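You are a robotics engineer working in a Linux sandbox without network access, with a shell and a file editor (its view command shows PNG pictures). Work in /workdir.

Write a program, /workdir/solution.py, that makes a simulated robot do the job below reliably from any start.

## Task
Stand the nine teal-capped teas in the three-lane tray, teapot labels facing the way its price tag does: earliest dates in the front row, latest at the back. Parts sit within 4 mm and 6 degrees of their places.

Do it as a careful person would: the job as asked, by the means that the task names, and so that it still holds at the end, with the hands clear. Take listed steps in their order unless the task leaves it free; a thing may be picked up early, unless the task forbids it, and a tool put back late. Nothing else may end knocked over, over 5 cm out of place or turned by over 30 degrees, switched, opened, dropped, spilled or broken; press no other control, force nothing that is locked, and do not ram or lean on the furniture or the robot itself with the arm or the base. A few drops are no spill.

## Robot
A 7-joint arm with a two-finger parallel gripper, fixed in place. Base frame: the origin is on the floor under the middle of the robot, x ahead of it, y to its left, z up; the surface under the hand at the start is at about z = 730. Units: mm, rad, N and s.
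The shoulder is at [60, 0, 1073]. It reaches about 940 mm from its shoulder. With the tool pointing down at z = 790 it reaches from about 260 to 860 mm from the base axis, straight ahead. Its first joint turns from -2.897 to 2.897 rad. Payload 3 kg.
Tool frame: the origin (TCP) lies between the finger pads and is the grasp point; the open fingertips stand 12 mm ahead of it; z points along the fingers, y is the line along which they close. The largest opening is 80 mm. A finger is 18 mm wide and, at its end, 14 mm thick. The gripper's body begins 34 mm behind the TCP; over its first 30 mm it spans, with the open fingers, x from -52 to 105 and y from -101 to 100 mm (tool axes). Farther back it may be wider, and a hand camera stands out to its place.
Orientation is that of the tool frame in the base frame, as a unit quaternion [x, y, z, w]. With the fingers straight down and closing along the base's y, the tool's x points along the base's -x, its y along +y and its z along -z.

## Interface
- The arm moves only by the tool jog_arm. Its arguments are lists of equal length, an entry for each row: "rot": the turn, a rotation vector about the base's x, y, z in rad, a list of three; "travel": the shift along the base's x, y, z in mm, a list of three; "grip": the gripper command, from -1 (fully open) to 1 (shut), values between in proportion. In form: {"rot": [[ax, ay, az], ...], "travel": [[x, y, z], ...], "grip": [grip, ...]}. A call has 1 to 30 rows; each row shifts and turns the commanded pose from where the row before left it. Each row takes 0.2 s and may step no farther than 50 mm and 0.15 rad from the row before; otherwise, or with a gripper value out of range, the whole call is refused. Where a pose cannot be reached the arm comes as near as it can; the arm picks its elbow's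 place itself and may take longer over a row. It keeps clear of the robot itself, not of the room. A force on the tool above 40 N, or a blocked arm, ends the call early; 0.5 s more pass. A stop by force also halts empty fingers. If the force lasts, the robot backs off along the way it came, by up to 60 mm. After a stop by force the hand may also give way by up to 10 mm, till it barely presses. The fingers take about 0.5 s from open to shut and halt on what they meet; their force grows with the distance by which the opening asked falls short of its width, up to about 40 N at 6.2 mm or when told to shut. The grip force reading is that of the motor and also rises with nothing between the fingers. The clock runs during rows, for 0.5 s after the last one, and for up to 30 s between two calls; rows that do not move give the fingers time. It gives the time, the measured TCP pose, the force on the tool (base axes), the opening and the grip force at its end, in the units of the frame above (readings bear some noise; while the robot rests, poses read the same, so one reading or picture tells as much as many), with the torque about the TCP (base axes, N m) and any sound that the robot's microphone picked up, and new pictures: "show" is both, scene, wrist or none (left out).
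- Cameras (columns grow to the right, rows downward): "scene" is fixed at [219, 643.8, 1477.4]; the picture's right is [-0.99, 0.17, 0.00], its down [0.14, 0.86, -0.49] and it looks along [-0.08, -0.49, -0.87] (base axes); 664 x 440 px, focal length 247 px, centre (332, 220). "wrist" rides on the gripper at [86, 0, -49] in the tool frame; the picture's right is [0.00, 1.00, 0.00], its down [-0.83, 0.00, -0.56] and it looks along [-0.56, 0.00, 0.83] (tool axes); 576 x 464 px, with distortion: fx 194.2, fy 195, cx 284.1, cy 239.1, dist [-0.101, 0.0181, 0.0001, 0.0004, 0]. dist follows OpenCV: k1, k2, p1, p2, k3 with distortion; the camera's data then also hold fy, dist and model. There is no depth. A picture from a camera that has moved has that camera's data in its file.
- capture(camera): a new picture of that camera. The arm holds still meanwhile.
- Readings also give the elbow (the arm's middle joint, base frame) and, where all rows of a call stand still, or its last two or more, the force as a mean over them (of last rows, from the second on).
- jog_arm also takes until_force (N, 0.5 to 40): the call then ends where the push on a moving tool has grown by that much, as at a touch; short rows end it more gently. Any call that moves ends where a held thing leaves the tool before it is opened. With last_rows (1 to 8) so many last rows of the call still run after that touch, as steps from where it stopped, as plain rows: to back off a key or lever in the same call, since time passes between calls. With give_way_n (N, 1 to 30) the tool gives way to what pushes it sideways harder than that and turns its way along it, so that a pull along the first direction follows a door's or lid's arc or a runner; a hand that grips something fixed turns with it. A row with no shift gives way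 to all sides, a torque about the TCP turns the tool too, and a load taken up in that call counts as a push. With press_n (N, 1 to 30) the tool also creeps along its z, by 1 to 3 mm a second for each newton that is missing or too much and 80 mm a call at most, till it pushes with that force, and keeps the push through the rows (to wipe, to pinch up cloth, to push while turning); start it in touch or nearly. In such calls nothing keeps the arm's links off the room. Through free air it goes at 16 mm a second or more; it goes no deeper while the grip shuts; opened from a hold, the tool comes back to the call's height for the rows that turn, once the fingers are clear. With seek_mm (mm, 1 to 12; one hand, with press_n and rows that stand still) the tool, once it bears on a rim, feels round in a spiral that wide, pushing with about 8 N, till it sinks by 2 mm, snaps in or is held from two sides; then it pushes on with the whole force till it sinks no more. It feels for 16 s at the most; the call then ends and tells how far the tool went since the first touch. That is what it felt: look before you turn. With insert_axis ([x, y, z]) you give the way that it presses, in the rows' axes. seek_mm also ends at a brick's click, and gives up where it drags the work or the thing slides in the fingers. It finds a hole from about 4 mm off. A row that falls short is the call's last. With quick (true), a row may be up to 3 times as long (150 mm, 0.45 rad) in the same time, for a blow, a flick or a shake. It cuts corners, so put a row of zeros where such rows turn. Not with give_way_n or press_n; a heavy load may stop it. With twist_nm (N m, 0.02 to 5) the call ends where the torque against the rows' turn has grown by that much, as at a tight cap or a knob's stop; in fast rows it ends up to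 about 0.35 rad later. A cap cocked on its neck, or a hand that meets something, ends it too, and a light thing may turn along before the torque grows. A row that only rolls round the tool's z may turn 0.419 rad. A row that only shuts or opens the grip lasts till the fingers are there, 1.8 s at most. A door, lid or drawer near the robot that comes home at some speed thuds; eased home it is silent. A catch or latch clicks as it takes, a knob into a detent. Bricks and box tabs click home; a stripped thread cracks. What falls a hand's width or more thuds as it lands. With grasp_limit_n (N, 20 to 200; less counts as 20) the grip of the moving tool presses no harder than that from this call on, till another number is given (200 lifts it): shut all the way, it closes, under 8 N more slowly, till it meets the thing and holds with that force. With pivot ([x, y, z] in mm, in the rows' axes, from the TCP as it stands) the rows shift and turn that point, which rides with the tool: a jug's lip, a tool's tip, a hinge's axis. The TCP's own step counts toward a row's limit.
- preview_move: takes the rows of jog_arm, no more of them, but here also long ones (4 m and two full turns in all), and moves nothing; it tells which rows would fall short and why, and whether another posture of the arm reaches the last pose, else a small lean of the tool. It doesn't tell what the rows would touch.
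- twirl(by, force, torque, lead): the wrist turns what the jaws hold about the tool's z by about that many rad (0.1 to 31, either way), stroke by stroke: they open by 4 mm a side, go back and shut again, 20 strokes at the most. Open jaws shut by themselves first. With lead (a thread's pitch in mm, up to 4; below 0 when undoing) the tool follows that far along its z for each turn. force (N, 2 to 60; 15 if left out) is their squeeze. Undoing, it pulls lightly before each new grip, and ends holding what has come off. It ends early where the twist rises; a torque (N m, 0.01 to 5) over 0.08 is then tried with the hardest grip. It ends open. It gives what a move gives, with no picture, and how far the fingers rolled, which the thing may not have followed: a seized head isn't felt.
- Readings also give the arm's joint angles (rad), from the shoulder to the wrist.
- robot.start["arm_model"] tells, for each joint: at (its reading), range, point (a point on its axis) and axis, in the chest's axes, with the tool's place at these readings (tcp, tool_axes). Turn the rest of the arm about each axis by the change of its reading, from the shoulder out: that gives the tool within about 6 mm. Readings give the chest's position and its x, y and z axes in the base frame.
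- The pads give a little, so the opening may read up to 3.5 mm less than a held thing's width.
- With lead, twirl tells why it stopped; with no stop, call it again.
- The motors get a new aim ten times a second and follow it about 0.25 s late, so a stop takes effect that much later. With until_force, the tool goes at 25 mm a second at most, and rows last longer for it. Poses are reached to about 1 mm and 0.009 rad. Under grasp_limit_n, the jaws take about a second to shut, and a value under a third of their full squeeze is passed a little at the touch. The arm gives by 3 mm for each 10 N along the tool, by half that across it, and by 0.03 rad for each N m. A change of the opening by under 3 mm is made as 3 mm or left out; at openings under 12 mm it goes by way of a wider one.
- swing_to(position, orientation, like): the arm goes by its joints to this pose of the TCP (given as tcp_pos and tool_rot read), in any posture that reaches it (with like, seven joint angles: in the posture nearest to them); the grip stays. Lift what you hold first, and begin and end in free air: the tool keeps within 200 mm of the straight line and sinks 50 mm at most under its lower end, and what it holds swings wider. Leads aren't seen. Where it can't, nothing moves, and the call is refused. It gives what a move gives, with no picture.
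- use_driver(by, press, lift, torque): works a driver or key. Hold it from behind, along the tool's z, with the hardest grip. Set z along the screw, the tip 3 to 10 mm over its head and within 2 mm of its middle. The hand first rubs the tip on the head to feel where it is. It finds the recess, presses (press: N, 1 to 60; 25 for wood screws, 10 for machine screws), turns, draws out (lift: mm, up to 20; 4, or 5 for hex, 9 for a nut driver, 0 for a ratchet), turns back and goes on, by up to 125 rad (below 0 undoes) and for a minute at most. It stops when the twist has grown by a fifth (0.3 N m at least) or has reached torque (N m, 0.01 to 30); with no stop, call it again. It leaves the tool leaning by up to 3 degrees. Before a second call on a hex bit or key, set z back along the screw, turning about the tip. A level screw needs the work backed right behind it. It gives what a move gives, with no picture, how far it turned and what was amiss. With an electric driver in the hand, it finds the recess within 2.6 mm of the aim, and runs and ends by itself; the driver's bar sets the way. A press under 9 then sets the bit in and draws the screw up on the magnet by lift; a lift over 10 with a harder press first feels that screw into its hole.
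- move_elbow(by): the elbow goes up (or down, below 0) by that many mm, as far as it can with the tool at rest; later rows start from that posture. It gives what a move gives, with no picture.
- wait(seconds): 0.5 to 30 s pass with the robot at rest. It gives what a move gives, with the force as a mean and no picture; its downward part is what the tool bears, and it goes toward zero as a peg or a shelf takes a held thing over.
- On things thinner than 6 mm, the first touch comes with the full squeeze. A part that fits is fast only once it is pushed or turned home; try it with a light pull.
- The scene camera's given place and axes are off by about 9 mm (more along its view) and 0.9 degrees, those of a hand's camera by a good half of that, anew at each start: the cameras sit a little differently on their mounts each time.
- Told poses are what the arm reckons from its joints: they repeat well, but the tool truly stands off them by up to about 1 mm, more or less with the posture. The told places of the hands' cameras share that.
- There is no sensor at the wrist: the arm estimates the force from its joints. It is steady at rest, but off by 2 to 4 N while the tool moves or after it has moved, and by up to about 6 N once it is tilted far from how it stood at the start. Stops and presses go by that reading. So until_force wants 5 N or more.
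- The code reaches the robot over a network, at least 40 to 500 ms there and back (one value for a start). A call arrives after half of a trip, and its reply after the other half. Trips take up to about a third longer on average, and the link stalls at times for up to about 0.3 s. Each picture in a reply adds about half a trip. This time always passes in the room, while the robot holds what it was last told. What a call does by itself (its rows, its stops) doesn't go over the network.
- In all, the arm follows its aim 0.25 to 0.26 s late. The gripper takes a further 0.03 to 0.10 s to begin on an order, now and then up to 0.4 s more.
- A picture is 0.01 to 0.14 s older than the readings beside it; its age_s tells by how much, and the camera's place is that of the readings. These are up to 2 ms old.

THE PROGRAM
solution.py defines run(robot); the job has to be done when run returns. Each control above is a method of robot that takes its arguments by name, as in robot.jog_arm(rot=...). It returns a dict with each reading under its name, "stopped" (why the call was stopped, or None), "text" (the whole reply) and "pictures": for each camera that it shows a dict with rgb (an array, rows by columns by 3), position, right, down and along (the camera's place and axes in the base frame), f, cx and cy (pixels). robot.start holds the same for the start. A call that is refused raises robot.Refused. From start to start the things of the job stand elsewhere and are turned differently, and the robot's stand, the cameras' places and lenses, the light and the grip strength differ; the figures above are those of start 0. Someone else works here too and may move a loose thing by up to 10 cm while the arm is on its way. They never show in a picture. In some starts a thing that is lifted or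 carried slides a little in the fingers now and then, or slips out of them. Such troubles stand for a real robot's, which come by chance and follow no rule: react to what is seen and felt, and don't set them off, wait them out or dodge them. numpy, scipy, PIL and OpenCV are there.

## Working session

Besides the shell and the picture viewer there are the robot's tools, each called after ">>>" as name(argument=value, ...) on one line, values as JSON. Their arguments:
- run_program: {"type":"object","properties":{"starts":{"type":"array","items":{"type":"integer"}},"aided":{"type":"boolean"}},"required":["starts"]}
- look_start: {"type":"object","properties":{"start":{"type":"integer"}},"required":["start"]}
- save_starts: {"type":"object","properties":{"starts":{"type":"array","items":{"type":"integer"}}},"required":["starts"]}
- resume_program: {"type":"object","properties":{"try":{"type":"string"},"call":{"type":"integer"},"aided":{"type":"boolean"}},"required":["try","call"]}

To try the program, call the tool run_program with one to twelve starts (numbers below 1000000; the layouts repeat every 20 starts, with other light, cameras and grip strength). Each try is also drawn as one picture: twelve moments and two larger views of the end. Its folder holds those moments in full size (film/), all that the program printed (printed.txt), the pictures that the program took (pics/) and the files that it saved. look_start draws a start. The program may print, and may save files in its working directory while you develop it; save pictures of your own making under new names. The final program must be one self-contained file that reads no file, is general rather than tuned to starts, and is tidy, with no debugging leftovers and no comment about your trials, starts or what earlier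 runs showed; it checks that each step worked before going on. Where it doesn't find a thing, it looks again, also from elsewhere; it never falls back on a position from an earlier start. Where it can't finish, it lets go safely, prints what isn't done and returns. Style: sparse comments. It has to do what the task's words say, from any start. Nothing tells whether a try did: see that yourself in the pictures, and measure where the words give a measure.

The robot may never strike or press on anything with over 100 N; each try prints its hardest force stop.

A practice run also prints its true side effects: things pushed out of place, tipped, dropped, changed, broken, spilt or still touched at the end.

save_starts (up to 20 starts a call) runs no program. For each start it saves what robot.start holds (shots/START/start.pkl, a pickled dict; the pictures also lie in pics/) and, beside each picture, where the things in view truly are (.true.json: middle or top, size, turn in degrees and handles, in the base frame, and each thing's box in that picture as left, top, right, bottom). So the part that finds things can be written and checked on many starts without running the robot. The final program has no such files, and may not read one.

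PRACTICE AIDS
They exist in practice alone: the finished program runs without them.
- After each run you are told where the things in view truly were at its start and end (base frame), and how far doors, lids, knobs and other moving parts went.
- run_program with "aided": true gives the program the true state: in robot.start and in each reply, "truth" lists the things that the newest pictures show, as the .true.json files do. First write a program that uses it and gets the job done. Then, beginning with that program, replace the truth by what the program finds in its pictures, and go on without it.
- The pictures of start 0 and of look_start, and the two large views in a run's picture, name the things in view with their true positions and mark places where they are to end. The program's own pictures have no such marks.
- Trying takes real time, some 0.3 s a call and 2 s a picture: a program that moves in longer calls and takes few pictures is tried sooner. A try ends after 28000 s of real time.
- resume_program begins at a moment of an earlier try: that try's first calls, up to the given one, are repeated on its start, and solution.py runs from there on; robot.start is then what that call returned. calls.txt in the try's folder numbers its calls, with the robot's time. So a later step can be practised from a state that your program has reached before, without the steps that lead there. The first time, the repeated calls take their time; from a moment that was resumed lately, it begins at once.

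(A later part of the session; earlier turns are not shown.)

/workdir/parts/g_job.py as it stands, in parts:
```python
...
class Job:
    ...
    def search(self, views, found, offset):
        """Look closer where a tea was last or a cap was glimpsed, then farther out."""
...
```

>>> run_program(starts=[22,25,28], aided=true)

```text
start 22: the program ran to its end; ended at 2511 s after 1042 calls; force stops 0; side effects: none; picture: runs/009_start22/film.png
truly, at the start (base frame, mm): teal-capped tea bottle middle [214.0, 553.0, 807.0], turned 149.0 degrees; teal-capped tea bottle middle [271.0, 482.0, 807.0], turned 24.0 degrees; teal-capped tea bottle middle [328.0, 411.0, 807.0], turned 109.0 degrees; teal-capped tea bottle middle [174.0, 462.0, 807.0], turned -171.0 degrees; teal-capped tea bottle middle [231.0, 391.0, 807.0], turned 134.0 degrees; teal-capped tea bottle middle [613.0, 175.0, 807.0], turned 173.0 degrees; teal-capped tea bottle middle [744.0, 76.0, 807.0], turned -12.0 degrees; teal-capped tea bottle middle [665.0, 25.0, 807.0], turned 133.0 degrees; teal-capped tea bottle middle [585.0, 86.0, 807.0], turned 73.0 degrees; teal bottle cap middle [328.0, 411.0, 875.0], turned 109.0 degrees; teal bottle cap middle [231.0, 391.0, 875.0], turned 134.0 degrees; teal bottle cap middle [271.0, 482.0, 875.0], turned 24.0 degrees; teal bottle cap middle [174.0, 462.0, 875.0], turned -171.0 degrees; teal bottle cap middle [214.0, 553.0, 875.0], turned 149.0 degrees; three-lane tray middle [435.0, 265.0, 753.0], turned -45.0 degrees; shallow tea case middle [237.0, 454.0, 743.0], turned -51.0 degrees
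truly, at the end (base frame, mm): teal-capped tea bottle middle [214.0, 553.0, 807.0], turned 149.0 degrees; teal-capped tea bottle middle [271.0, 482.0, 807.0], turned 24.0 degrees; teal-capped tea bottle middle [437.0, 266.0, 812.0], turned -44.0 degrees; teal-capped tea bottle middle [174.0, 462.0, 807.0], turned -171.0 degrees; teal-capped tea bottle middle [479.0, 309.0, 812.0], turned -46.0 degrees; teal-capped tea bottle middle [492.0, 134.0, 790.0], turned -152.0 degrees; teal-capped tea bottle middle [744.0, 76.0, 807.0], turned -12.0 degrees; teal-capped tea bottle middle [665.0, 25.0, 807.0], turned 133.0 degrees; teal-capped tea bottle middle [587.0, 85.0, 807.0], turned 72.0 degrees; teal bottle cap middle [479.0, 309.0, 881.0], turned -46.0 degrees; teal bottle cap middle [437.0, 266.0, 881.0], turned -44.0 degrees; three-lane tray middle [435.0, 265.0, 753.0], turned -45.0 degrees; teal bottle cap middle [587.0, 85.0, 875.0], turned 72.0 degrees; teal bottle cap middle [555.0, 114.0, 775.0], turned -152.0 degrees; teal bottle cap middle [271.0, 482.0, 875.0], turned 24.0 degrees; front stop middle [711.0, 223.0, 756.0], turned -45.0 degrees
Looking again: DROP
Looking again: 8 teas were found instead of 9
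Looking again: DROP
Looking again: 8 teas were found instead of 9
Looking again: 8 teas were found instead of 9
Looking again: 8 teas were found instead of 9
Looking again: 8 teas were found instead of 9
Looking again: 8 teas were found instead of 9
Looking again: 8 teas were found instead of 9
Looking again: 8 teas were found instead of 9
Looking again: 8 teas were found instead of 9
Looking again: 8 teas were found instead of 9
Looking again: 8 teas were found instead of 9
Looking again: 8 teas were found instead of 9
Looking again: 8 teas were found instead of 9
Not done: 8 teas were found instead of 9.

start 25: the program ran to its end; ended at 1914 s after 851 calls; force stops 0; side effects: stop tipped; stop was pushed out of place; picture: runs/009_start25/film.png
truly, at the start (base frame, mm): teal-capped tea bottle middle [195.0, 615.0, 807.0], turned 159.0 degrees; teal-capped tea bottle middle [264.0, 556.0, 807.0], turned 34.0 degrees; teal-capped tea bottle middle [333.0, 496.0, 807.0], turned 119.0 degrees; teal-capped tea bottle middle [172.0, 519.0, 807.0], turned -161.0 degrees; teal-capped tea bottle middle [241.0, 459.0, 807.0], turned 144.0 degrees; teal-capped tea bottle middle [630.0, 155.0, 807.0], turned 168.0 degrees; teal-capped tea bottle middle [752.0, 46.0, 807.0], turned -17.0 degrees; teal-capped tea bottle middle [670.0, 2.0, 807.0], turned 128.0 degrees; teal-capped tea bottle middle [595.0, 69.0, 807.0], turned 68.0 degrees; teal bottle cap middle [241.0, 459.0, 875.0], turned 144.0 degrees; teal bottle cap middle [333.0, 496.0, 875.0], turned 119.0 degrees; teal bottle cap middle [172.0, 519.0, 875.0], turned -161.0 degrees; teal bottle cap middle [264.0, 556.0, 875.0], turned 34.0 degrees; teal bottle cap middle [195.0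, 615.0, 875.0], turned 159.0 degrees; shallow tea case middle [235.0, 522.0, 743.0], turned -41.0 degrees; red lane tag middle [430.0, 567.0, 757.0], turned -45.0 degrees
truly, at the end (base frame, mm): teal-capped tea bottle middle [469.0, 391.0, 812.0], turned -47.0 degrees; teal-capped tea bottle middle [384.0, 306.0, 812.0], turned -45.0 degrees; teal-capped tea bottle middle [426.0, 348.0, 812.0], turned -46.0 degrees; teal-capped tea bottle middle [472.0, 302.0, 812.0], turned -45.0 degrees; teal-capped tea bottle middle [514.0, 346.0, 812.0], turned -44.0 degrees; teal-capped tea bottle middle [430.0, 259.0, 812.0], turned -45.0 degrees; teal-capped tea bottle middle [561.0, 299.0, 812.0], turned -46.0 degrees; teal-capped tea bottle middle [476.0, 214.0, 812.0], turned -44.0 degrees; teal-capped tea bottle middle [518.0, 257.0, 812.0], turned -45.0 degrees; teal bottle cap middle [472.0, 302.0, 881.0], turned -45.0 degrees; teal bottle cap middle [430.0, 259.0, 881.0], turned -45.0 degrees; teal bottle cap middle [514.0, 346.0, 881.0], turned -44.0 degrees; teal bottle cap middle [426.0, 348.0, 881.0], turned -46.0 degrees; teal bottle cap middle [518.0, 257.0, 881.0], turned -45.0 degrees; teal bottle cap middle [384.0, 306.0, 881.0], turned -45.0 degrees; teal bottle cap middle [469.0, 391.0, 881.0], turned -47.0 degrees
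Looking again: DROP
Looking again: DROP
Looking again: DROP
Looking again: stopped in row 6: the held thing left the tool; the commanded pose is now the measured one
Looking again: a tea does not stand as it did
Looking again: 8 teas were found instead of 9
Looking again: stopped in row 7: the held thing left the tool; the commanded pose is now the measured one
All nine teas stand in the tray, earliest dates in front.

start 28: the program ran to its end; ended at 960 s after 513 calls; force stops 0; side effects: none; picture: runs/009_start28/film.png
truly, at the start (base frame, mm): teal-capped tea bottle middle [257.0, 590.0, 807.0], turned 160.0 degrees; teal-capped tea bottle middle [327.0, 531.0, 807.0], turned 35.0 degrees; teal-capped tea bottle middle [396.0, 472.0, 807.0], turned 120.0 degrees; teal-capped tea bottle middle [235.0, 493.0, 807.0], turned -160.0 degrees; teal-capped tea bottle middle [304.0, 434.0, 807.0], turned 145.0 degrees; teal-capped tea bottle middle [697.0, 181.0, 807.0], turned 179.0 degrees; teal-capped tea bottle middle [838.0, 98.0, 807.0], turned -6.0 degrees; teal-capped tea bottle middle [766.0, 38.0, 807.0], turned 139.0 degrees; teal-capped tea bottle middle [680.0, 89.0, 807.0], turned 79.0 degrees; teal bottle cap middle [680.0, 89.0, 875.0], turned 79.0 degrees; teal bottle cap middle [697.0, 181.0, 875.0], turned 179.0 degrees; teal bottle cap middle [766.0, 38.0, 875.0], turned 139.0 degrees; three-lane tray middle [541.0, 300.0, 753.0], turned -45.0 degrees; teal bottle cap middle [838.0, 98.0, 875.0], turned -6.0 degrees; shallow tea case middle [745.0, 101.0, 743.0], turned -31.0 degrees; teal bottle cap middle [304.0, 434.0, 875.0], turned 145.0 degrees
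truly, at the end (base frame, mm): teal-capped tea bottle middle [585.0, 345.0, 812.0], turned -45.0 degrees; teal-capped tea bottle middle [453.0, 305.0, 812.0], turned -45.0 degrees; teal-capped tea bottle middle [498.0, 349.0, 812.0], turned -46.0 degrees; teal-capped tea bottle middle [544.0, 304.0, 812.0], turned -47.0 degrees; teal-capped tea bottle middle [540.0, 391.0, 812.0], turned -45.0 degrees; teal-capped tea bottle middle [501.0, 259.0, 812.0], turned -46.0 degrees; teal-capped tea bottle middle [631.0, 298.0, 812.0], turned -45.0 degrees; teal-capped tea bottle middle [546.0, 213.0, 812.0], turned -45.0 degrees; teal-capped tea bottle middle [589.0, 257.0, 812.0], turned -45.0 degrees; teal bottle cap middle [544.0, 304.0, 881.0], turned -47.0 degrees; teal bottle cap middle [501.0, 259.0, 881.0], turned -46.0 degrees; teal bottle cap middle [585.0, 345.0, 881.0], turned -45.0 degrees; teal bottle cap middle [498.0, 349.0, 881.0], turned -46.0 degrees; teal bottle cap middle [589.0, 257.0, 881.0], turned -45.0 degrees; teal bottle cap middle [540.0, 391.0, 881.0], turned -45.0 degrees; teal bottle cap middle [631.0, 298.0, 881.0], turned -45.0 degrees
Looking again: DROP
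Looking again: DROP
Looking again: 8 teas were found instead of 9
Looking again: DROP
All nine teas stand in the tray, earliest dates in front.
```

```bash
cd /workdir; python dev/ev.py 'runs/009*'
```

```text
runs/009_start22 n=9 rows=BBMFBFBMM maxpos=295.4 maxyaw=178.0 tilt=102 pics 328 touch 4 high 0 cpu 413 ['03 MAR 27', '05 MAY 27', '08 AUG 27']
    after pic ['14'] TROUBLE DROP
    after pic ['33'] TROUBLE 8 teas were found instead of 9
    after pic ['79'] TROUBLE DROP
    after pic ['101'] TROUBLE 8 teas were found instead of 9
    after pic ['123'] TROUBLE 8 teas were found instead of 9
    after pic ['145'] TROUBLE 8 teas were found instead of 9
    after pic ['167'] TROUBLE 8 teas were found instead of 9
    after pic ['189'] TROUBLE 8 teas were found instead of 9
    after pic ['211'] TROUBLE 8 teas were found instead of 9
    after pic ['233'] TROUBLE 8 teas were found instead of 9
    after pic ['255'] TROUBLE 8 teas were found instead of 9
    after pic ['277'] TROUBLE 8 teas were found instead of 9
    after pic ['299'] TROUBLE 8 teas were found instead of 9
    after pic ['321'] TROUBLE 8 teas were found instead of 9
    after pic ['343'] TROUBLE 8 teas were found instead of 9
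runs/009_start25 n=9 rows=BFMMBFBFM maxpos=1.6 maxyaw=2.0 tilt=0 pics 245 touch 20 high 3 cpu 197 ['03 MAR 27', '05 MAY 27', '08 AUG 27']
    after pic ['14'] TROUBLE DROP
    after pic ['25'] TROUBLE DROP
    after pic ['66'] TROUBLE DROP
    after pic ['99'] TROUBLE stopped in row 6: the held thing left the tool; the commanded pose is now the measured one
    after pic ['121'] TROUBLE a tea does not stand as it did
    after pic ['137'] TROUBLE 8 teas were found instead of 9
    after pic ['200'] TROUBLE stopped in row 7: the held thing left the tool; the commanded pose is now the measured one
runs/009_start28 n=9 rows=BFMMBFBFM maxpos=2.1 maxyaw=2.0 tilt=0 pics 146 touch 15 high 2 cpu 99 ['03 MAR 27', '05 MAY 27', '08 AUG 27']
    after pic ['14'] TROUBLE DROP
    after pic ['37'] TROUBLE DROP
    after pic ['56'] TROUBLE 8 teas were found instead of 9
    after pic ['124'] TROUBLE DROP
```

```bash
cd /workdir && cat > dev/story.py <<'E'
import sys,re
for D in sys.argv[1:]:
    print('==',D);fal=[];resc=False
    for l in open(D+'/log.txt'):
        l=l.rstrip()
        if '# fallen' in l: fal.append((float(l.split()[-1]),l));continue
        if fal: print(max(fal)[1][:130]);fal=[]
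        if 'plans' in l: resc=True
        if '# found' in l or 'TROUBLE' in l or '# standing' in l: resc=False
        m=re.match(r'(\d+) PIC (\d+) \w+ (\[.*\])',l)
        if m:
            n=[(a[:9],c,y,t) for a,c,y,t in eval(m.group(3)) if t and t>3]
            if n: print(m.group(1),'PIC',m.group(2),n)
        elif 'TROUBLE' in l or 'plans' in l or 'REFUSED' in l or (resc and re.search('in_hand|touch|route',l)): print(l[:260])
E
python dev/story.py runs/009_start22 | head -50;python dev/story.py runs/009_start25 runs/009_start28
```

```text
== runs/009_start22
  # TROUBLE DROP
52 PIC 15 [('teal-capp', [385.0, 328.0, 795.0], 28.0, 99)]
  # fallen <[173.5 461.5 807.2] yaw -170.7 tilt 0.4 ERR [-0.5 -0.5  0.2] 0.3 t0> 0.93
  # fallen <[665.2  24.5 807.1] yaw 133.3 tilt 0.7 ERR [ 0.2 -0.5  0.1] 0.3 t0> 0.95
  # fallen <[270.2 482.3 807.8] yaw 24.5 tilt 0.6 ERR [-0.8  0.3  0.8] 0.5 t0> 0.90
  # fallen <[213.2 552.7 806.3] yaw 149.0 tilt 0.2 ERR [-0.8 -0.3 -0.7] -0.0 t0> 0.95
  # TROUBLE 8 teas were found instead of 9
  # fallen <[270.7 481.3 806.9] yaw 23.7 tilt 0.1 ERR [-0.3 -0.7 -0.1] -0.3 t0> 0.93
  # fallen <[584.7  85.6 807.1] yaw 72.6 tilt 0.3 ERR [-0.3 -0.4  0.1] -0.4 t0> 0.95
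  # fallen <[583.3  86.7 809.3] yaw 71.4 tilt 1.7 ERR [-1.7  0.7  2.3] -1.6 t0> 0.98
  # plans [(0.3, 139, 1.0), (0.2, 139, 1.15), (0.2, 139, 1.3), (10.7, 65, 1.57), (10.7, 65, 1.57), (10.7, 45, 1.57), (9.8, 45, 1.57), (9.7, 85, 1.57), (10.7, 85, 1.57)]
169 PIC 54 [('teal-capp', [384.0, 327.0, 932.0], 29.0, 98)]
  # in_hand <[382.7 328.1 932.5] yaw 136.6 tilt 98.5 ERR [-1.3  1.1  0.5] 107.6 t98> 0.80 [ 2.6  0.1 -1.6] [-2.1 -0.7 -1.2]
  # in_hand <[440.8 180.  970. ] yaw -128.7 tilt 3.0 ERR [ 0.8 -3.  -7. ] 1.3 t2> 0.61 [ 9.3 -0.4 -3. ] [-1.3 -2.8 -0.1]
  # in_hand <[441.1 178.3 856.4] yaw -129.3 tilt 0.9 ERR [ 1.1 -3.7 -6.6] 1.7 t1> 0.59 [ 9.1 -0.5 -3.6] [-0.3  0.9 -0.4]
  # in_hand <[440.3 178.3 806. ] yaw -129.5 tilt 0.0 ERR [ 1.3 -3.7 -6. ] 1.5 t0> 0.70 [ 9.  -0.6 -4. ] [-0.6 -0.4  0.1]
  # touch [ 0.5 -0.2 -5.6] [-0.   0.   0.5]
  # in_hand <[439.7 178.7 805.9] yaw -129.8 tilt 0.2 ERR [ 0.7 -3.3 -6.1] 1.2 t0> 0.65 [ 9.  -0.6 -3.7] [-0.4 -0.   0.1]
  # touch [-0.2  0.3 -5.6] [0.1 0.1 0.2]
  # TROUBLE DROP
266 PIC 80 [('teal-capp', [492.0, 134.0, 790.0], -152.0, 102)]
  # fallen <[270.5 481.  808. ] yaw 24.1 tilt 1.6 ERR [-0.5 -1.   1. ] 0.1 t0> 0.95
  # fallen <[743.   76.1 807.1] yaw -12.3 tilt 0.1 ERR [-1.   0.1  0.1] -0.3 t0> 0.92
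  # fallen <[214.3 551.8 807. ] yaw 147.6 tilt 0.4 ERR [ 0.3 -1.2 -0. ] -1.4 t0> 0.95
  # fallen <[270.  481.2 807.6] yaw 24.3 tilt 1.3 ERR [-1.  -0.8  0.6] 0.3 t0> 0.97
  # TROUBLE 8 teas were found instead of 9
  # fallen <[270.7 480.6 808.1] yaw 23.8 tilt 1.5 ERR [-0.3 -1.4  1.1] -0.2 t0> 0.95
  # fallen <[664.3  25.5 807.5] yaw 133.7 tilt 0.1 ERR [-0.7  0.5  0.5] 0.7 t0> 0.95
  # fallen <[214.  551.6 807.5] yaw 148.1 tilt 0.2 ERR [ 0.  -1.4  0.5] -0.9 t0> 0.95
  # fallen <[269.4 481.7 806.9] yaw 24.4 tilt 1.2 ERR [-1.6 -0.3 -0.1] 0.4 t0> 0.97
  # TROUBLE 8 teas were found instead of 9
  # fallen <[478.2 308.3 812.6] yaw -45.0 tilt 0.3 ERR [-0.8 -0.7  0.6] 1.0 t0> 0.96
  # fallen <[664.4  24.9 807.1] yaw 132.6 tilt 0.4 ERR [-0.6 -0.1  0.1] -0.4 t0> 0.93
  # fallen <[478.8 308.3 811.8] yaw -46.4 tilt 0.3 ERR [-0.2 -0.7 -0.2] -0.4 t0> 0.91
  # fallen <[478.3 308.8 812.4] yaw -45.0 tilt 0.4 ERR [-0.7 -0.2  0.4] 1.0 t0> 0.97
  # TROUBLE 8 teas were found instead of 9
  # fallen <[478.4 308.  812.2] yaw -45.4 tilt 0.4 ERR [-0.6 -1.   0.2] 0.6 t0> 0.98
  # fallen <[664.5  25.8 807.9] yaw 134.1 tilt 0.3 ERR [-0.5  0.8  0.9] 1.1 t0> 0.96
  # fallen <[478.7 308.4 811.9] yaw -45.9 tilt 0.2 ERR [-0.3 -0.6 -0.1] 0.1 t0> 0.95
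  # fallen <[478.4 308.2 812.1] yaw -44.3 tilt 0.5 ERR [-0.6 -0.8  0.1] 1.7 t0> 0.95
  # TROUBLE 8 teas were found instead of 9
  # fallen <[478.1 308.4 812.6] yaw -44.7 tilt 0.4 ERR [-0.9 -0.6  0.6] 1.3 t0> 0.96
  # fallen <[664.5  25.2 807.3] yaw 132.7 tilt 0.3 ERR [-0.5  0.2  0.3] -0.3 t0> 0.93
  # fallen <[214.  551.8 807. ] yaw 148.3 tilt 0.3 ERR [-0.  -1.2 -0. ] -0.7 t0> 0.96
  # fallen <[478.6 308.8 812.2] yaw -45.5 tilt 0.2 ERR [-0.4 -0.2  0.2] 0.5 t0> 0.97
  # TROUBLE 8 teas were found instead of 9
  # fallen <[478.4 308.4 812.4] yaw -45.5 tilt 0.2 ERR [-0.6 -0.6  0.4] 0.5 t0> 0.95
  # fallen <[664.4  25.1 807.2] yaw 132.5 tilt 0.4 ERR [-0.6  0.1  0.2] -0.5 t0> 0.94
  # fallen <[213.8 551.8 807. ] yaw 148.8 tilt 0.2 ERR [-0.2 -1.2 -0. ] -0.2 t0> 0.95
== runs/009_start25
  # TROUBLE DROP
  # TROUBLE DROP
93 PIC 26 [('teal-capp', [332.0, 412.0, 781.0], -142.0, 108)]
  # fallen <[195.7 615.  807.6] yaw 159.8 tilt 0.1 ERR [ 0.7 -0.   0.6] 0.8 t0> 0.97
  # fallen <[630.6 156.2 808. ] yaw 168.2 tilt 0.3 ERR [0.6 1.2 1. ] 0.2 t0> 0.95
  # fallen <[196.  615.2 808.1] yaw 158.7 tilt 0.4 ERR [1.  0.2 1.1] -0.3 t0> 1.00
  # plans [(7.5, 139, 1.0), (4.8, 139, 1.15), (2.2, 139, 1.3), (11.0, 65, 1.57), (10.7, 45, 1.57), (10.7, 85, 1.57), (11.0, 85, 1.57)]
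  # in_hand <[426.1 352.8 858.3] yaw -24.2 tilt 0.1 ERR [ 0.1  0.8 -0.7] -0.2 t0> 0.87 [ 0.1  0.1 -0.4] [ 0.  -0.2 -0.3]
  # route []
  # in_hand <[561.5 299.3 857.9] yaw -24.7 tilt 0.3 ERR [ 0.5  0.3 -0.1] 0.3 t0> 0.90 [-0.   0.5 -0.9] [-0.2 -0.1 -0.4]
  # in_hand <[562.1 300.3 812.1] yaw -24.7 tilt 0.4 ERR [1.1 0.3 0.1] 0.3 t0> 0.81 [-0.   0.3 -0.6] [ 0.1  0.1 -0.5]
  # touch [0.8 0.3 0.4] [-0.2 -0.3  0.5]
172 PIC 51 [('teal-capp', [336.0, 407.0, 885.0], -150.0, 59)]
  # in_hand <[337.2 406.5 884.5] yaw -167.7 tilt 59.0 ERR [ 1.2 -0.5 -0.5] -17.7 t59> 0.89 [-6.   0.   8.9] [  7.5 -47.8   5.3]
  # in_hand <[429.3 258.6 972.3] yaw -7.8 tilt 0.9 ERR [1.3 0.6 0.3] 0.2 t1> 0.83 [-6.   0.1  8.8] [-1.5  0.6 -1.7]
  # in_hand <[428.  258.6 856.7] yaw -10.6 tilt 1.3 ERR [ 1.   0.6 -0.3] 0.4 t1> 0.80 [-5.7  0.6  8.6] [-0.5  1.   0.8]
  # in_hand <[431.  258.9 812.5] yaw -10.8 tilt 1.2 ERR [ 1.  -0.1  0.5] 0.2 t0> 0.63 [-5.8  0.5  8.5] [0.6 1.3 0.3]
  # touch [ 1.1 -2.8  0.8] [-1.2 -0.3 -0.8]
  # in_hand <[429.8 259.7 812.8] yaw -9.8 tilt 0.4 ERR [ 0.8 -0.3 -0.2] 0.2 t1> 0.64 [-6.1  0.5  8.3] [-0.6  0.4 -0. ]
  # touch [-0.9 -0.9  1.1] [-0.3  0.3  0.2]
  # TROUBLE DROP
234 PIC 67 [('teal-capp', [683.0, 281.0, 758.0], 99.0, 90)]
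  # fallen <[429.1 260.4 812.1] yaw -9.9 tilt 0.4 ERR [0.1 0.4 0.1] 0.1 t0> 0.95
  # fallen <[753.2  45.5 807.2] yaw -16.3 tilt 0.5 ERR [1.2 0.5 0.2] 0.7 t0> 0.94
  # fallen <[195.9 615.1 807.6] yaw 159.5 tilt 0.1 ERR [0.9 0.1 0.6] 0.5 t0> 0.98
  # fallen <[429.1 260.7 812.1] yaw -10.5 tilt 0.3 ERR [0.1 0.7 0.1] -0.5 t0> 0.95
289 PIC 86 [('front sto', [801.0, 254.0, 736.0], -108.0, 99)]
  # fallen <[631.3 154.5 806.8] yaw 168.5 tilt 0.3 ERR [ 1.3 -0.5 -0.2] 0.5 t0> 0.97
  # plans [(10.7, 65, 1.57), (11.0, 65, 1.57), (10.8, 45, 1.57), (11.8, 45, 1.57), (10.7, 85, 1.57), (11.0, 85, 1.57)]
  # in_hand <[264.4 556.8 857.8] yaw 34.4 tilt 0.1 ERR [ 0.4  0.8 -0.2] 0.4 t0> 0.96 [-0.7  0.2 -0.3] [-0.1  0.2  0.3]
  # route []
  # in_hand <[469.6 392.  858.3] yaw 33.5 tilt 0.2 ERR [0.6 1.  0.3] -0.5 t0> 0.87 [-0.7  0.1 -0.4] [ 0.2 -0.2  0.9]
  # in_hand <[470.6 391.4 812.3] yaw 34.0 tilt 0.1 ERR [0.6 0.4 0.3] -1.0 t0> 0.75 [-0.8 -0.  -0.4] [0.  0.2 0.4]
  # touch [ 1.1 -0.2  0.6] [-0.  -0.1 -0.4]
  # in_hand <[203.3 478.1 858. ] yaw 135.4 tilt 0.5 ERR [0.3 1.1 0. ] 0.4 t0> 0.92 [-0.1  0.1  0.7] [-0.3 -0.1 -0.6]
  # route []
  # in_hand <[383.8 306.4 858.5] yaw 133.5 tilt 0.6 ERR [ 0.8  0.4 -0.5] -0.5 t1> 0.86 [-0.6  0.2  0.3] [0.3 0.4 1.5]
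  # in_hand <[385.  306.5 812.1] yaw 133.4 tilt 0.4 ERR [1.  0.5 0.1] -0.6 t0> 0.80 [-0.2  0.1  0.6] [0.3 0.2 1. ]
  # touch [1.1 0.3 0.5] [-0.  -0.4 -1.3]
  # TROUBLE stopped in row 6: the held thing left the tool; the commanded pose is now the measured one
  # fallen <[384.6 306.3 812.4] yaw 134.5 tilt 0.3 ERR [0.6 0.3 0.4] 0.5 t0> 0.98
  # fallen <[753.   45.4 806.8] yaw -16.7 tilt 0.2 ERR [ 1.   0.4 -0.2] 0.3 t0> 0.96
  # fallen <[752.9  46.  807.5] yaw -16.6 tilt 0.4 ERR [0.9 1.  0.5] 0.4 t0> 0.98
  # plans [(8.6, 65, 1.57), (9.9, 65, 1.57), (9.5, 45, 1.57), (9.8, 45, 1.57), (8.6, 85, 1.57), (9.0, 85, 1.57)]
  # in_hand <[195.3 616.4 858.5] yaw 160.5 tilt 0.3 ERR [ 1.3  0.4 -0.5] -0.5 t0> 0.98 [-0.1  0.  -0.1] [0.2 0.  0.4]
  # route []
  # in_hand <[427.2 348.6 858.2] yaw 160.5 tilt 0.4 ERR [1.2 0.6 0.2] -0.5 t0> 0.81 [-0.2  0.1 -0.2] [ 0.2 -0.2 -0.3]
  # in_hand <[427.6 348.3 812.4] yaw 160.2 tilt 0.8 ERR [ 1.6 -0.7  0.4] -1.8 t1> 0.83 [-0.4  0.1 -0. ] [-0.1  0.8 -0.1]
  # touch [ 0.4 -1.5  0.8] [-0.7  0.2  0.1]
  # in_hand <[426.6 349.4 812.4] yaw 160.8 tilt 0.3 ERR [ 1.6  0.4 -0.6] -1.2 t1> 0.76 [-0.4  0.3  0.2] [ 0.1 -0.1 -0.6]
  # touch [-0.3  0.9  0.7] [ 0.3 -0.1  0.7]
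  # TROUBLE a tea does not stand as it did
  # fallen <[670.2   0.5 806.7] yaw 127.4 tilt 0.3 ERR [ 0.2 -0.5 -0.3] -0.6 t0> 0.95
  # fallen <[596.2  68.  807.2] yaw 67.9 tilt 0.2 ERR [1.2 0.  0.2] -0.1 t0> 0.96
  # fallen <[428.6 260.6 812.3] yaw -11.0 tilt 0.7 ERR [-0.4  0.6  0.3] -1.0 t0> 0.95
  # fallen <[630.9 154.6 807. ] yaw 167.7 tilt 0.2 ERR [ 0.9 -0.4 -0. ] -0.3 t0> 0.93
  # TROUBLE 8 teas were found instead of 9
  # fallen <[630.9 155.2 807.4] yaw 167.7 tilt 0.3 ERR [0.9 0.2 0.4] -0.3 t0> 0.91
  # fallen <[670.3   0.8 806.8] yaw 128.1 tilt 0.1 ERR [ 0.3 -0.2 -0.2] 0.1 t0> 0.96
  # fallen <[630.6 154.6 806.5] yaw 167.4 tilt 0.1 ERR [ 0.6 -0.4 -0.5] -0.6 t0> 0.96
  # fallen <[630.9 154.7 806.9] yaw 168.0 tilt 0.1 ERR [ 0.9 -0.3 -0.1] -0.0 t0> 0.94
  # fallen <[752.9  45.8 807.4] yaw -16.8 tilt 0.3 ERR [0.9 0.8 0.4] 0.2 t0> 0.97
  # plans [(7.4, 65, 1.57), (8.8, 65, 1.57), (8.4, 45, 1.57), (8.8, 45, 1.57), (7.5, 85, 1.57), (7.9, 85, 1.57)]
521 PIC 158 [('teal-capp', [683.0, 282.0, 927.0], 99.0, 90)]
  # in_hand <[684.  281.  925.1] yaw 8.4 tilt 90.6 ERR [ 1.  -1.  -1.9] -90.6 t90> 0.34 [-74.   -0.1   8.8] [ 2.1 -0.  -0.4]
524 PIC 159 [('teal-capp', [235.0, 535.0, 924.0], -136.0, 89)]
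  # in_hand <[235.5 536.1 923.9] yaw 135.4 tilt 89.5 ERR [ 0.5  1.1 -0.1] -88.6 t89> 0.42 [-73.8  -0.4   9. ] [-1.3 -0.6 -0.2]
533 PIC 160 [('teal-capp', [234.0, 534.0, 762.0], -135.0, 90)]
  # fallen <[428.  261.5 812.7] yaw -11.4 tilt 1.3 ERR [ 44.  -44.5   0.7] -145.4 t0> 0.95
  # fallen <[384.7 307.1 812.5] yaw 135.3 tilt 0.6 ERR [0.7 1.1 0.5] 1.3 t0> 0.93
  # plans [(0.8, 139, 0.8), (0.2, 139, 1.0), (0.1, 139, 1.15), (0.1, 139, 1.3), (6.1, 65, 1.57), (6.1, 45, 1.57), (6.1, 85, 1.57)]
  # in_hand <[232.5 534.6 925.5] yaw 136.1 tilt 88.6 ERR [-0.5  0.6 -0.5] -86.9 t89> 0.79 [-0.5  0.7 -0.3] [ 1.2 -1.5  0.9]
  # in_hand <[171.9 520.7 978.1] yaw -150.7 tilt 1.8 ERR [0.9 0.7 0.1] -0.7 t2> 0.71 [-0.6  0.4 -0.1] [ 0.6 -1.9 -0.2]
  # in_hand <[173.3 520.1 852. ] yaw -150.5 tilt 0.1 ERR [0.3 1.1 0. ] -0.5 t0> 0.66 [-0.5  0.1 -0.1] [ 0.4 -0.1  0.2]
  # in_hand <[173.1 518.5 807.4] yaw -150.4 tilt 0.2 ERR [1.1 0.5 0.4] -0.4 t0> 0.68 [-0.2  0.1 -0.1] [0.4 0.1 0.3]
  # touch [ 0.4 -0.9  0.5] [-0.2  0.  -0.4]
  # TROUBLE stopped in row 7: the held thing left the tool; the commanded pose is now the measured one
== runs/009_start28
  # TROUBLE DROP
  # TROUBLE DROP
135 PIC 38 [('teal-capp', [331.0, 472.0, 762.0], 70.0, 90)]
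  # fallen <[500.  349.3 812.1] yaw 0.6 tilt 0.3 ERR [-1.   0.3  0.1] -0.4 t0> 0.93
  # fallen <[678.5  89.7 807.8] yaw 78.9 tilt 0.3 ERR [-1.5  0.7  0.8] -0.1 t0> 0.94
  # fallen <[257.4 589.6 807.3] yaw 159.8 tilt 0.2 ERR [ 0.4 -0.4  0.3] -0.2 t0> 0.94
  # fallen <[257.4 589.6 807.6] yaw 159.8 tilt 0.2 ERR [ 0.4 -0.4  0.6] -0.2 t0> 0.94
  # TROUBLE 8 teas were found instead of 9
  # fallen <[500.2 349.1 812.5] yaw 0.6 tilt 0.2 ERR [-0.8  0.1  0.5] -0.4 t0> 0.93
  # fallen <[544.  303.7 812.5] yaw -46.4 tilt 0.1 ERR [-0.  -0.3  0.5] 0.6 t0> 0.91
  # fallen <[257.5 589.7 807.1] yaw 159.3 tilt 0.1 ERR [ 0.5 -0.3  0.1] -0.7 t0> 0.93
  # fallen <[257.6 589.6 807.1] yaw 159.6 tilt 0.1 ERR [ 0.6 -0.4  0.1] -0.4 t0> 0.94
  # plans [(3.1, 139, 0.8), (2.2, 139, 1.0), (2.2, 139, 1.15), (2.1, 139, 1.3), (9.6, 65, 1.57), (9.8, 65, 1.57), (9.7, 45, 1.57), (9.8, 45, 1.57), (9.6, 85, 1.57), (9.8, 85, 1.57)]
  # in_hand <[326.  536.1 858.2] yaw 27.3 tilt 0.1 ERR [ 0.   0.1 -0.8] -0.7 t0> 0.92 [0.1 0.3 0. ] [-0.2  0.1 -0.2]
  # route [array([366.7   , 537.2983]), array([413.7   , 519.2983]), array([566.2983, 386.7   ]), array([609.2983, 341.7   ])]
  # in_hand <[697.1 181.4 857.3] yaw 29.1 tilt 0.1 ERR [ 0.1  0.4 -0.7] 0.1 t0> 0.89 [-0.3  0.3  0.3] [ 0.1 -0.1 -1.7]
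  # in_hand <[696.5 181.7 807.1] yaw 27.9 tilt 0.4 ERR [-0.5 -0.3  0.1] -0.1 t1> 0.97 [-0.2  0.  -0.1] [ 0.1 -0.5 -0.2]
  # touch [-0.2  1.2  0.3] [ 0.4 -0.1  0.4]
  # in_hand <[257.2 589.7 858.6] yaw 157.3 tilt 0.1 ERR [ 0.2 -0.3 -0.4] -2.7 t0> 0.68 [-0.4  0.4 -0.2] [ 0.1 -0.1  2.7]
  # route [array([413.7   , 519.2983]), array([538.7   , 414.2983])]
  # in_hand <[588.4 349.8 858.1] yaw 166.7 tilt 0.8 ERR [-0.6 -0.2 -0.9] 4.7 t0> 0.59 [-0.4  0.2  0. ] [-0.7 -0.1 -7. ]
  # in_hand <[584.1 342.6 811.9] yaw 160.0 tilt 2.0 ERR [-2.9 -1.4 -1.1] 4.0 t1> 0.78 [-0.4  0.5  0.4] [-0.1  2.2 -0.6]
  # touch [-2.3 -4.5  0.6] [-1.7  1.   0.6]
  # in_hand <[585.4 344.4 811.9] yaw 157.7 tilt 0.8 ERR [-1.6 -1.6 -1.1] 2.7 t1> 0.84 [-0.4  0.5  0.6] [0.6 0.  1.4]
  # touch [ 0.3 -1.4  0.5] [-0.8 -0.1 -1.7]
300 PIC 91 [('teal-capp', [331.0, 471.0, 927.0], 71.0, 89)]
  # in_hand <[330.7 470.7 927.6] yaw 160.2 tilt 90.0 ERR [-0.3 -0.3  0.6] 89.2 t89> 0.67 [ 0.2  0.6 -0.9] [-0.5 -0.4 -0.7]
  # in_hand <[235.  493.6 978.6] yaw 90.6 tilt 1.6 ERR [ 0.  -0.4  0.6] -0.4 t2> 0.67 [ 0.   0.5 -1.4] [-0.7 -1.7  0.2]
  # in_hand <[235.5 493.  852.6] yaw 90.5 tilt 0.1 ERR [ 0.5 -1.   0.6] 0.5 t0> 0.68 [ 0.7  0.4 -1.5] [-0.4  0.1 -0.1]
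  # in_hand <[235.6 493.2 807.5] yaw 89.7 tilt 0.3 ERR [ 0.6 -0.8  0.5] -0.3 t0> 0.70 [ 0.2  0.6 -1.5] [ 0.2 -0.1  0.2]
  # touch [ 0.2 -0.6  0.2] [-0.2  0.2 -0.3]
  # TROUBLE DROP
```

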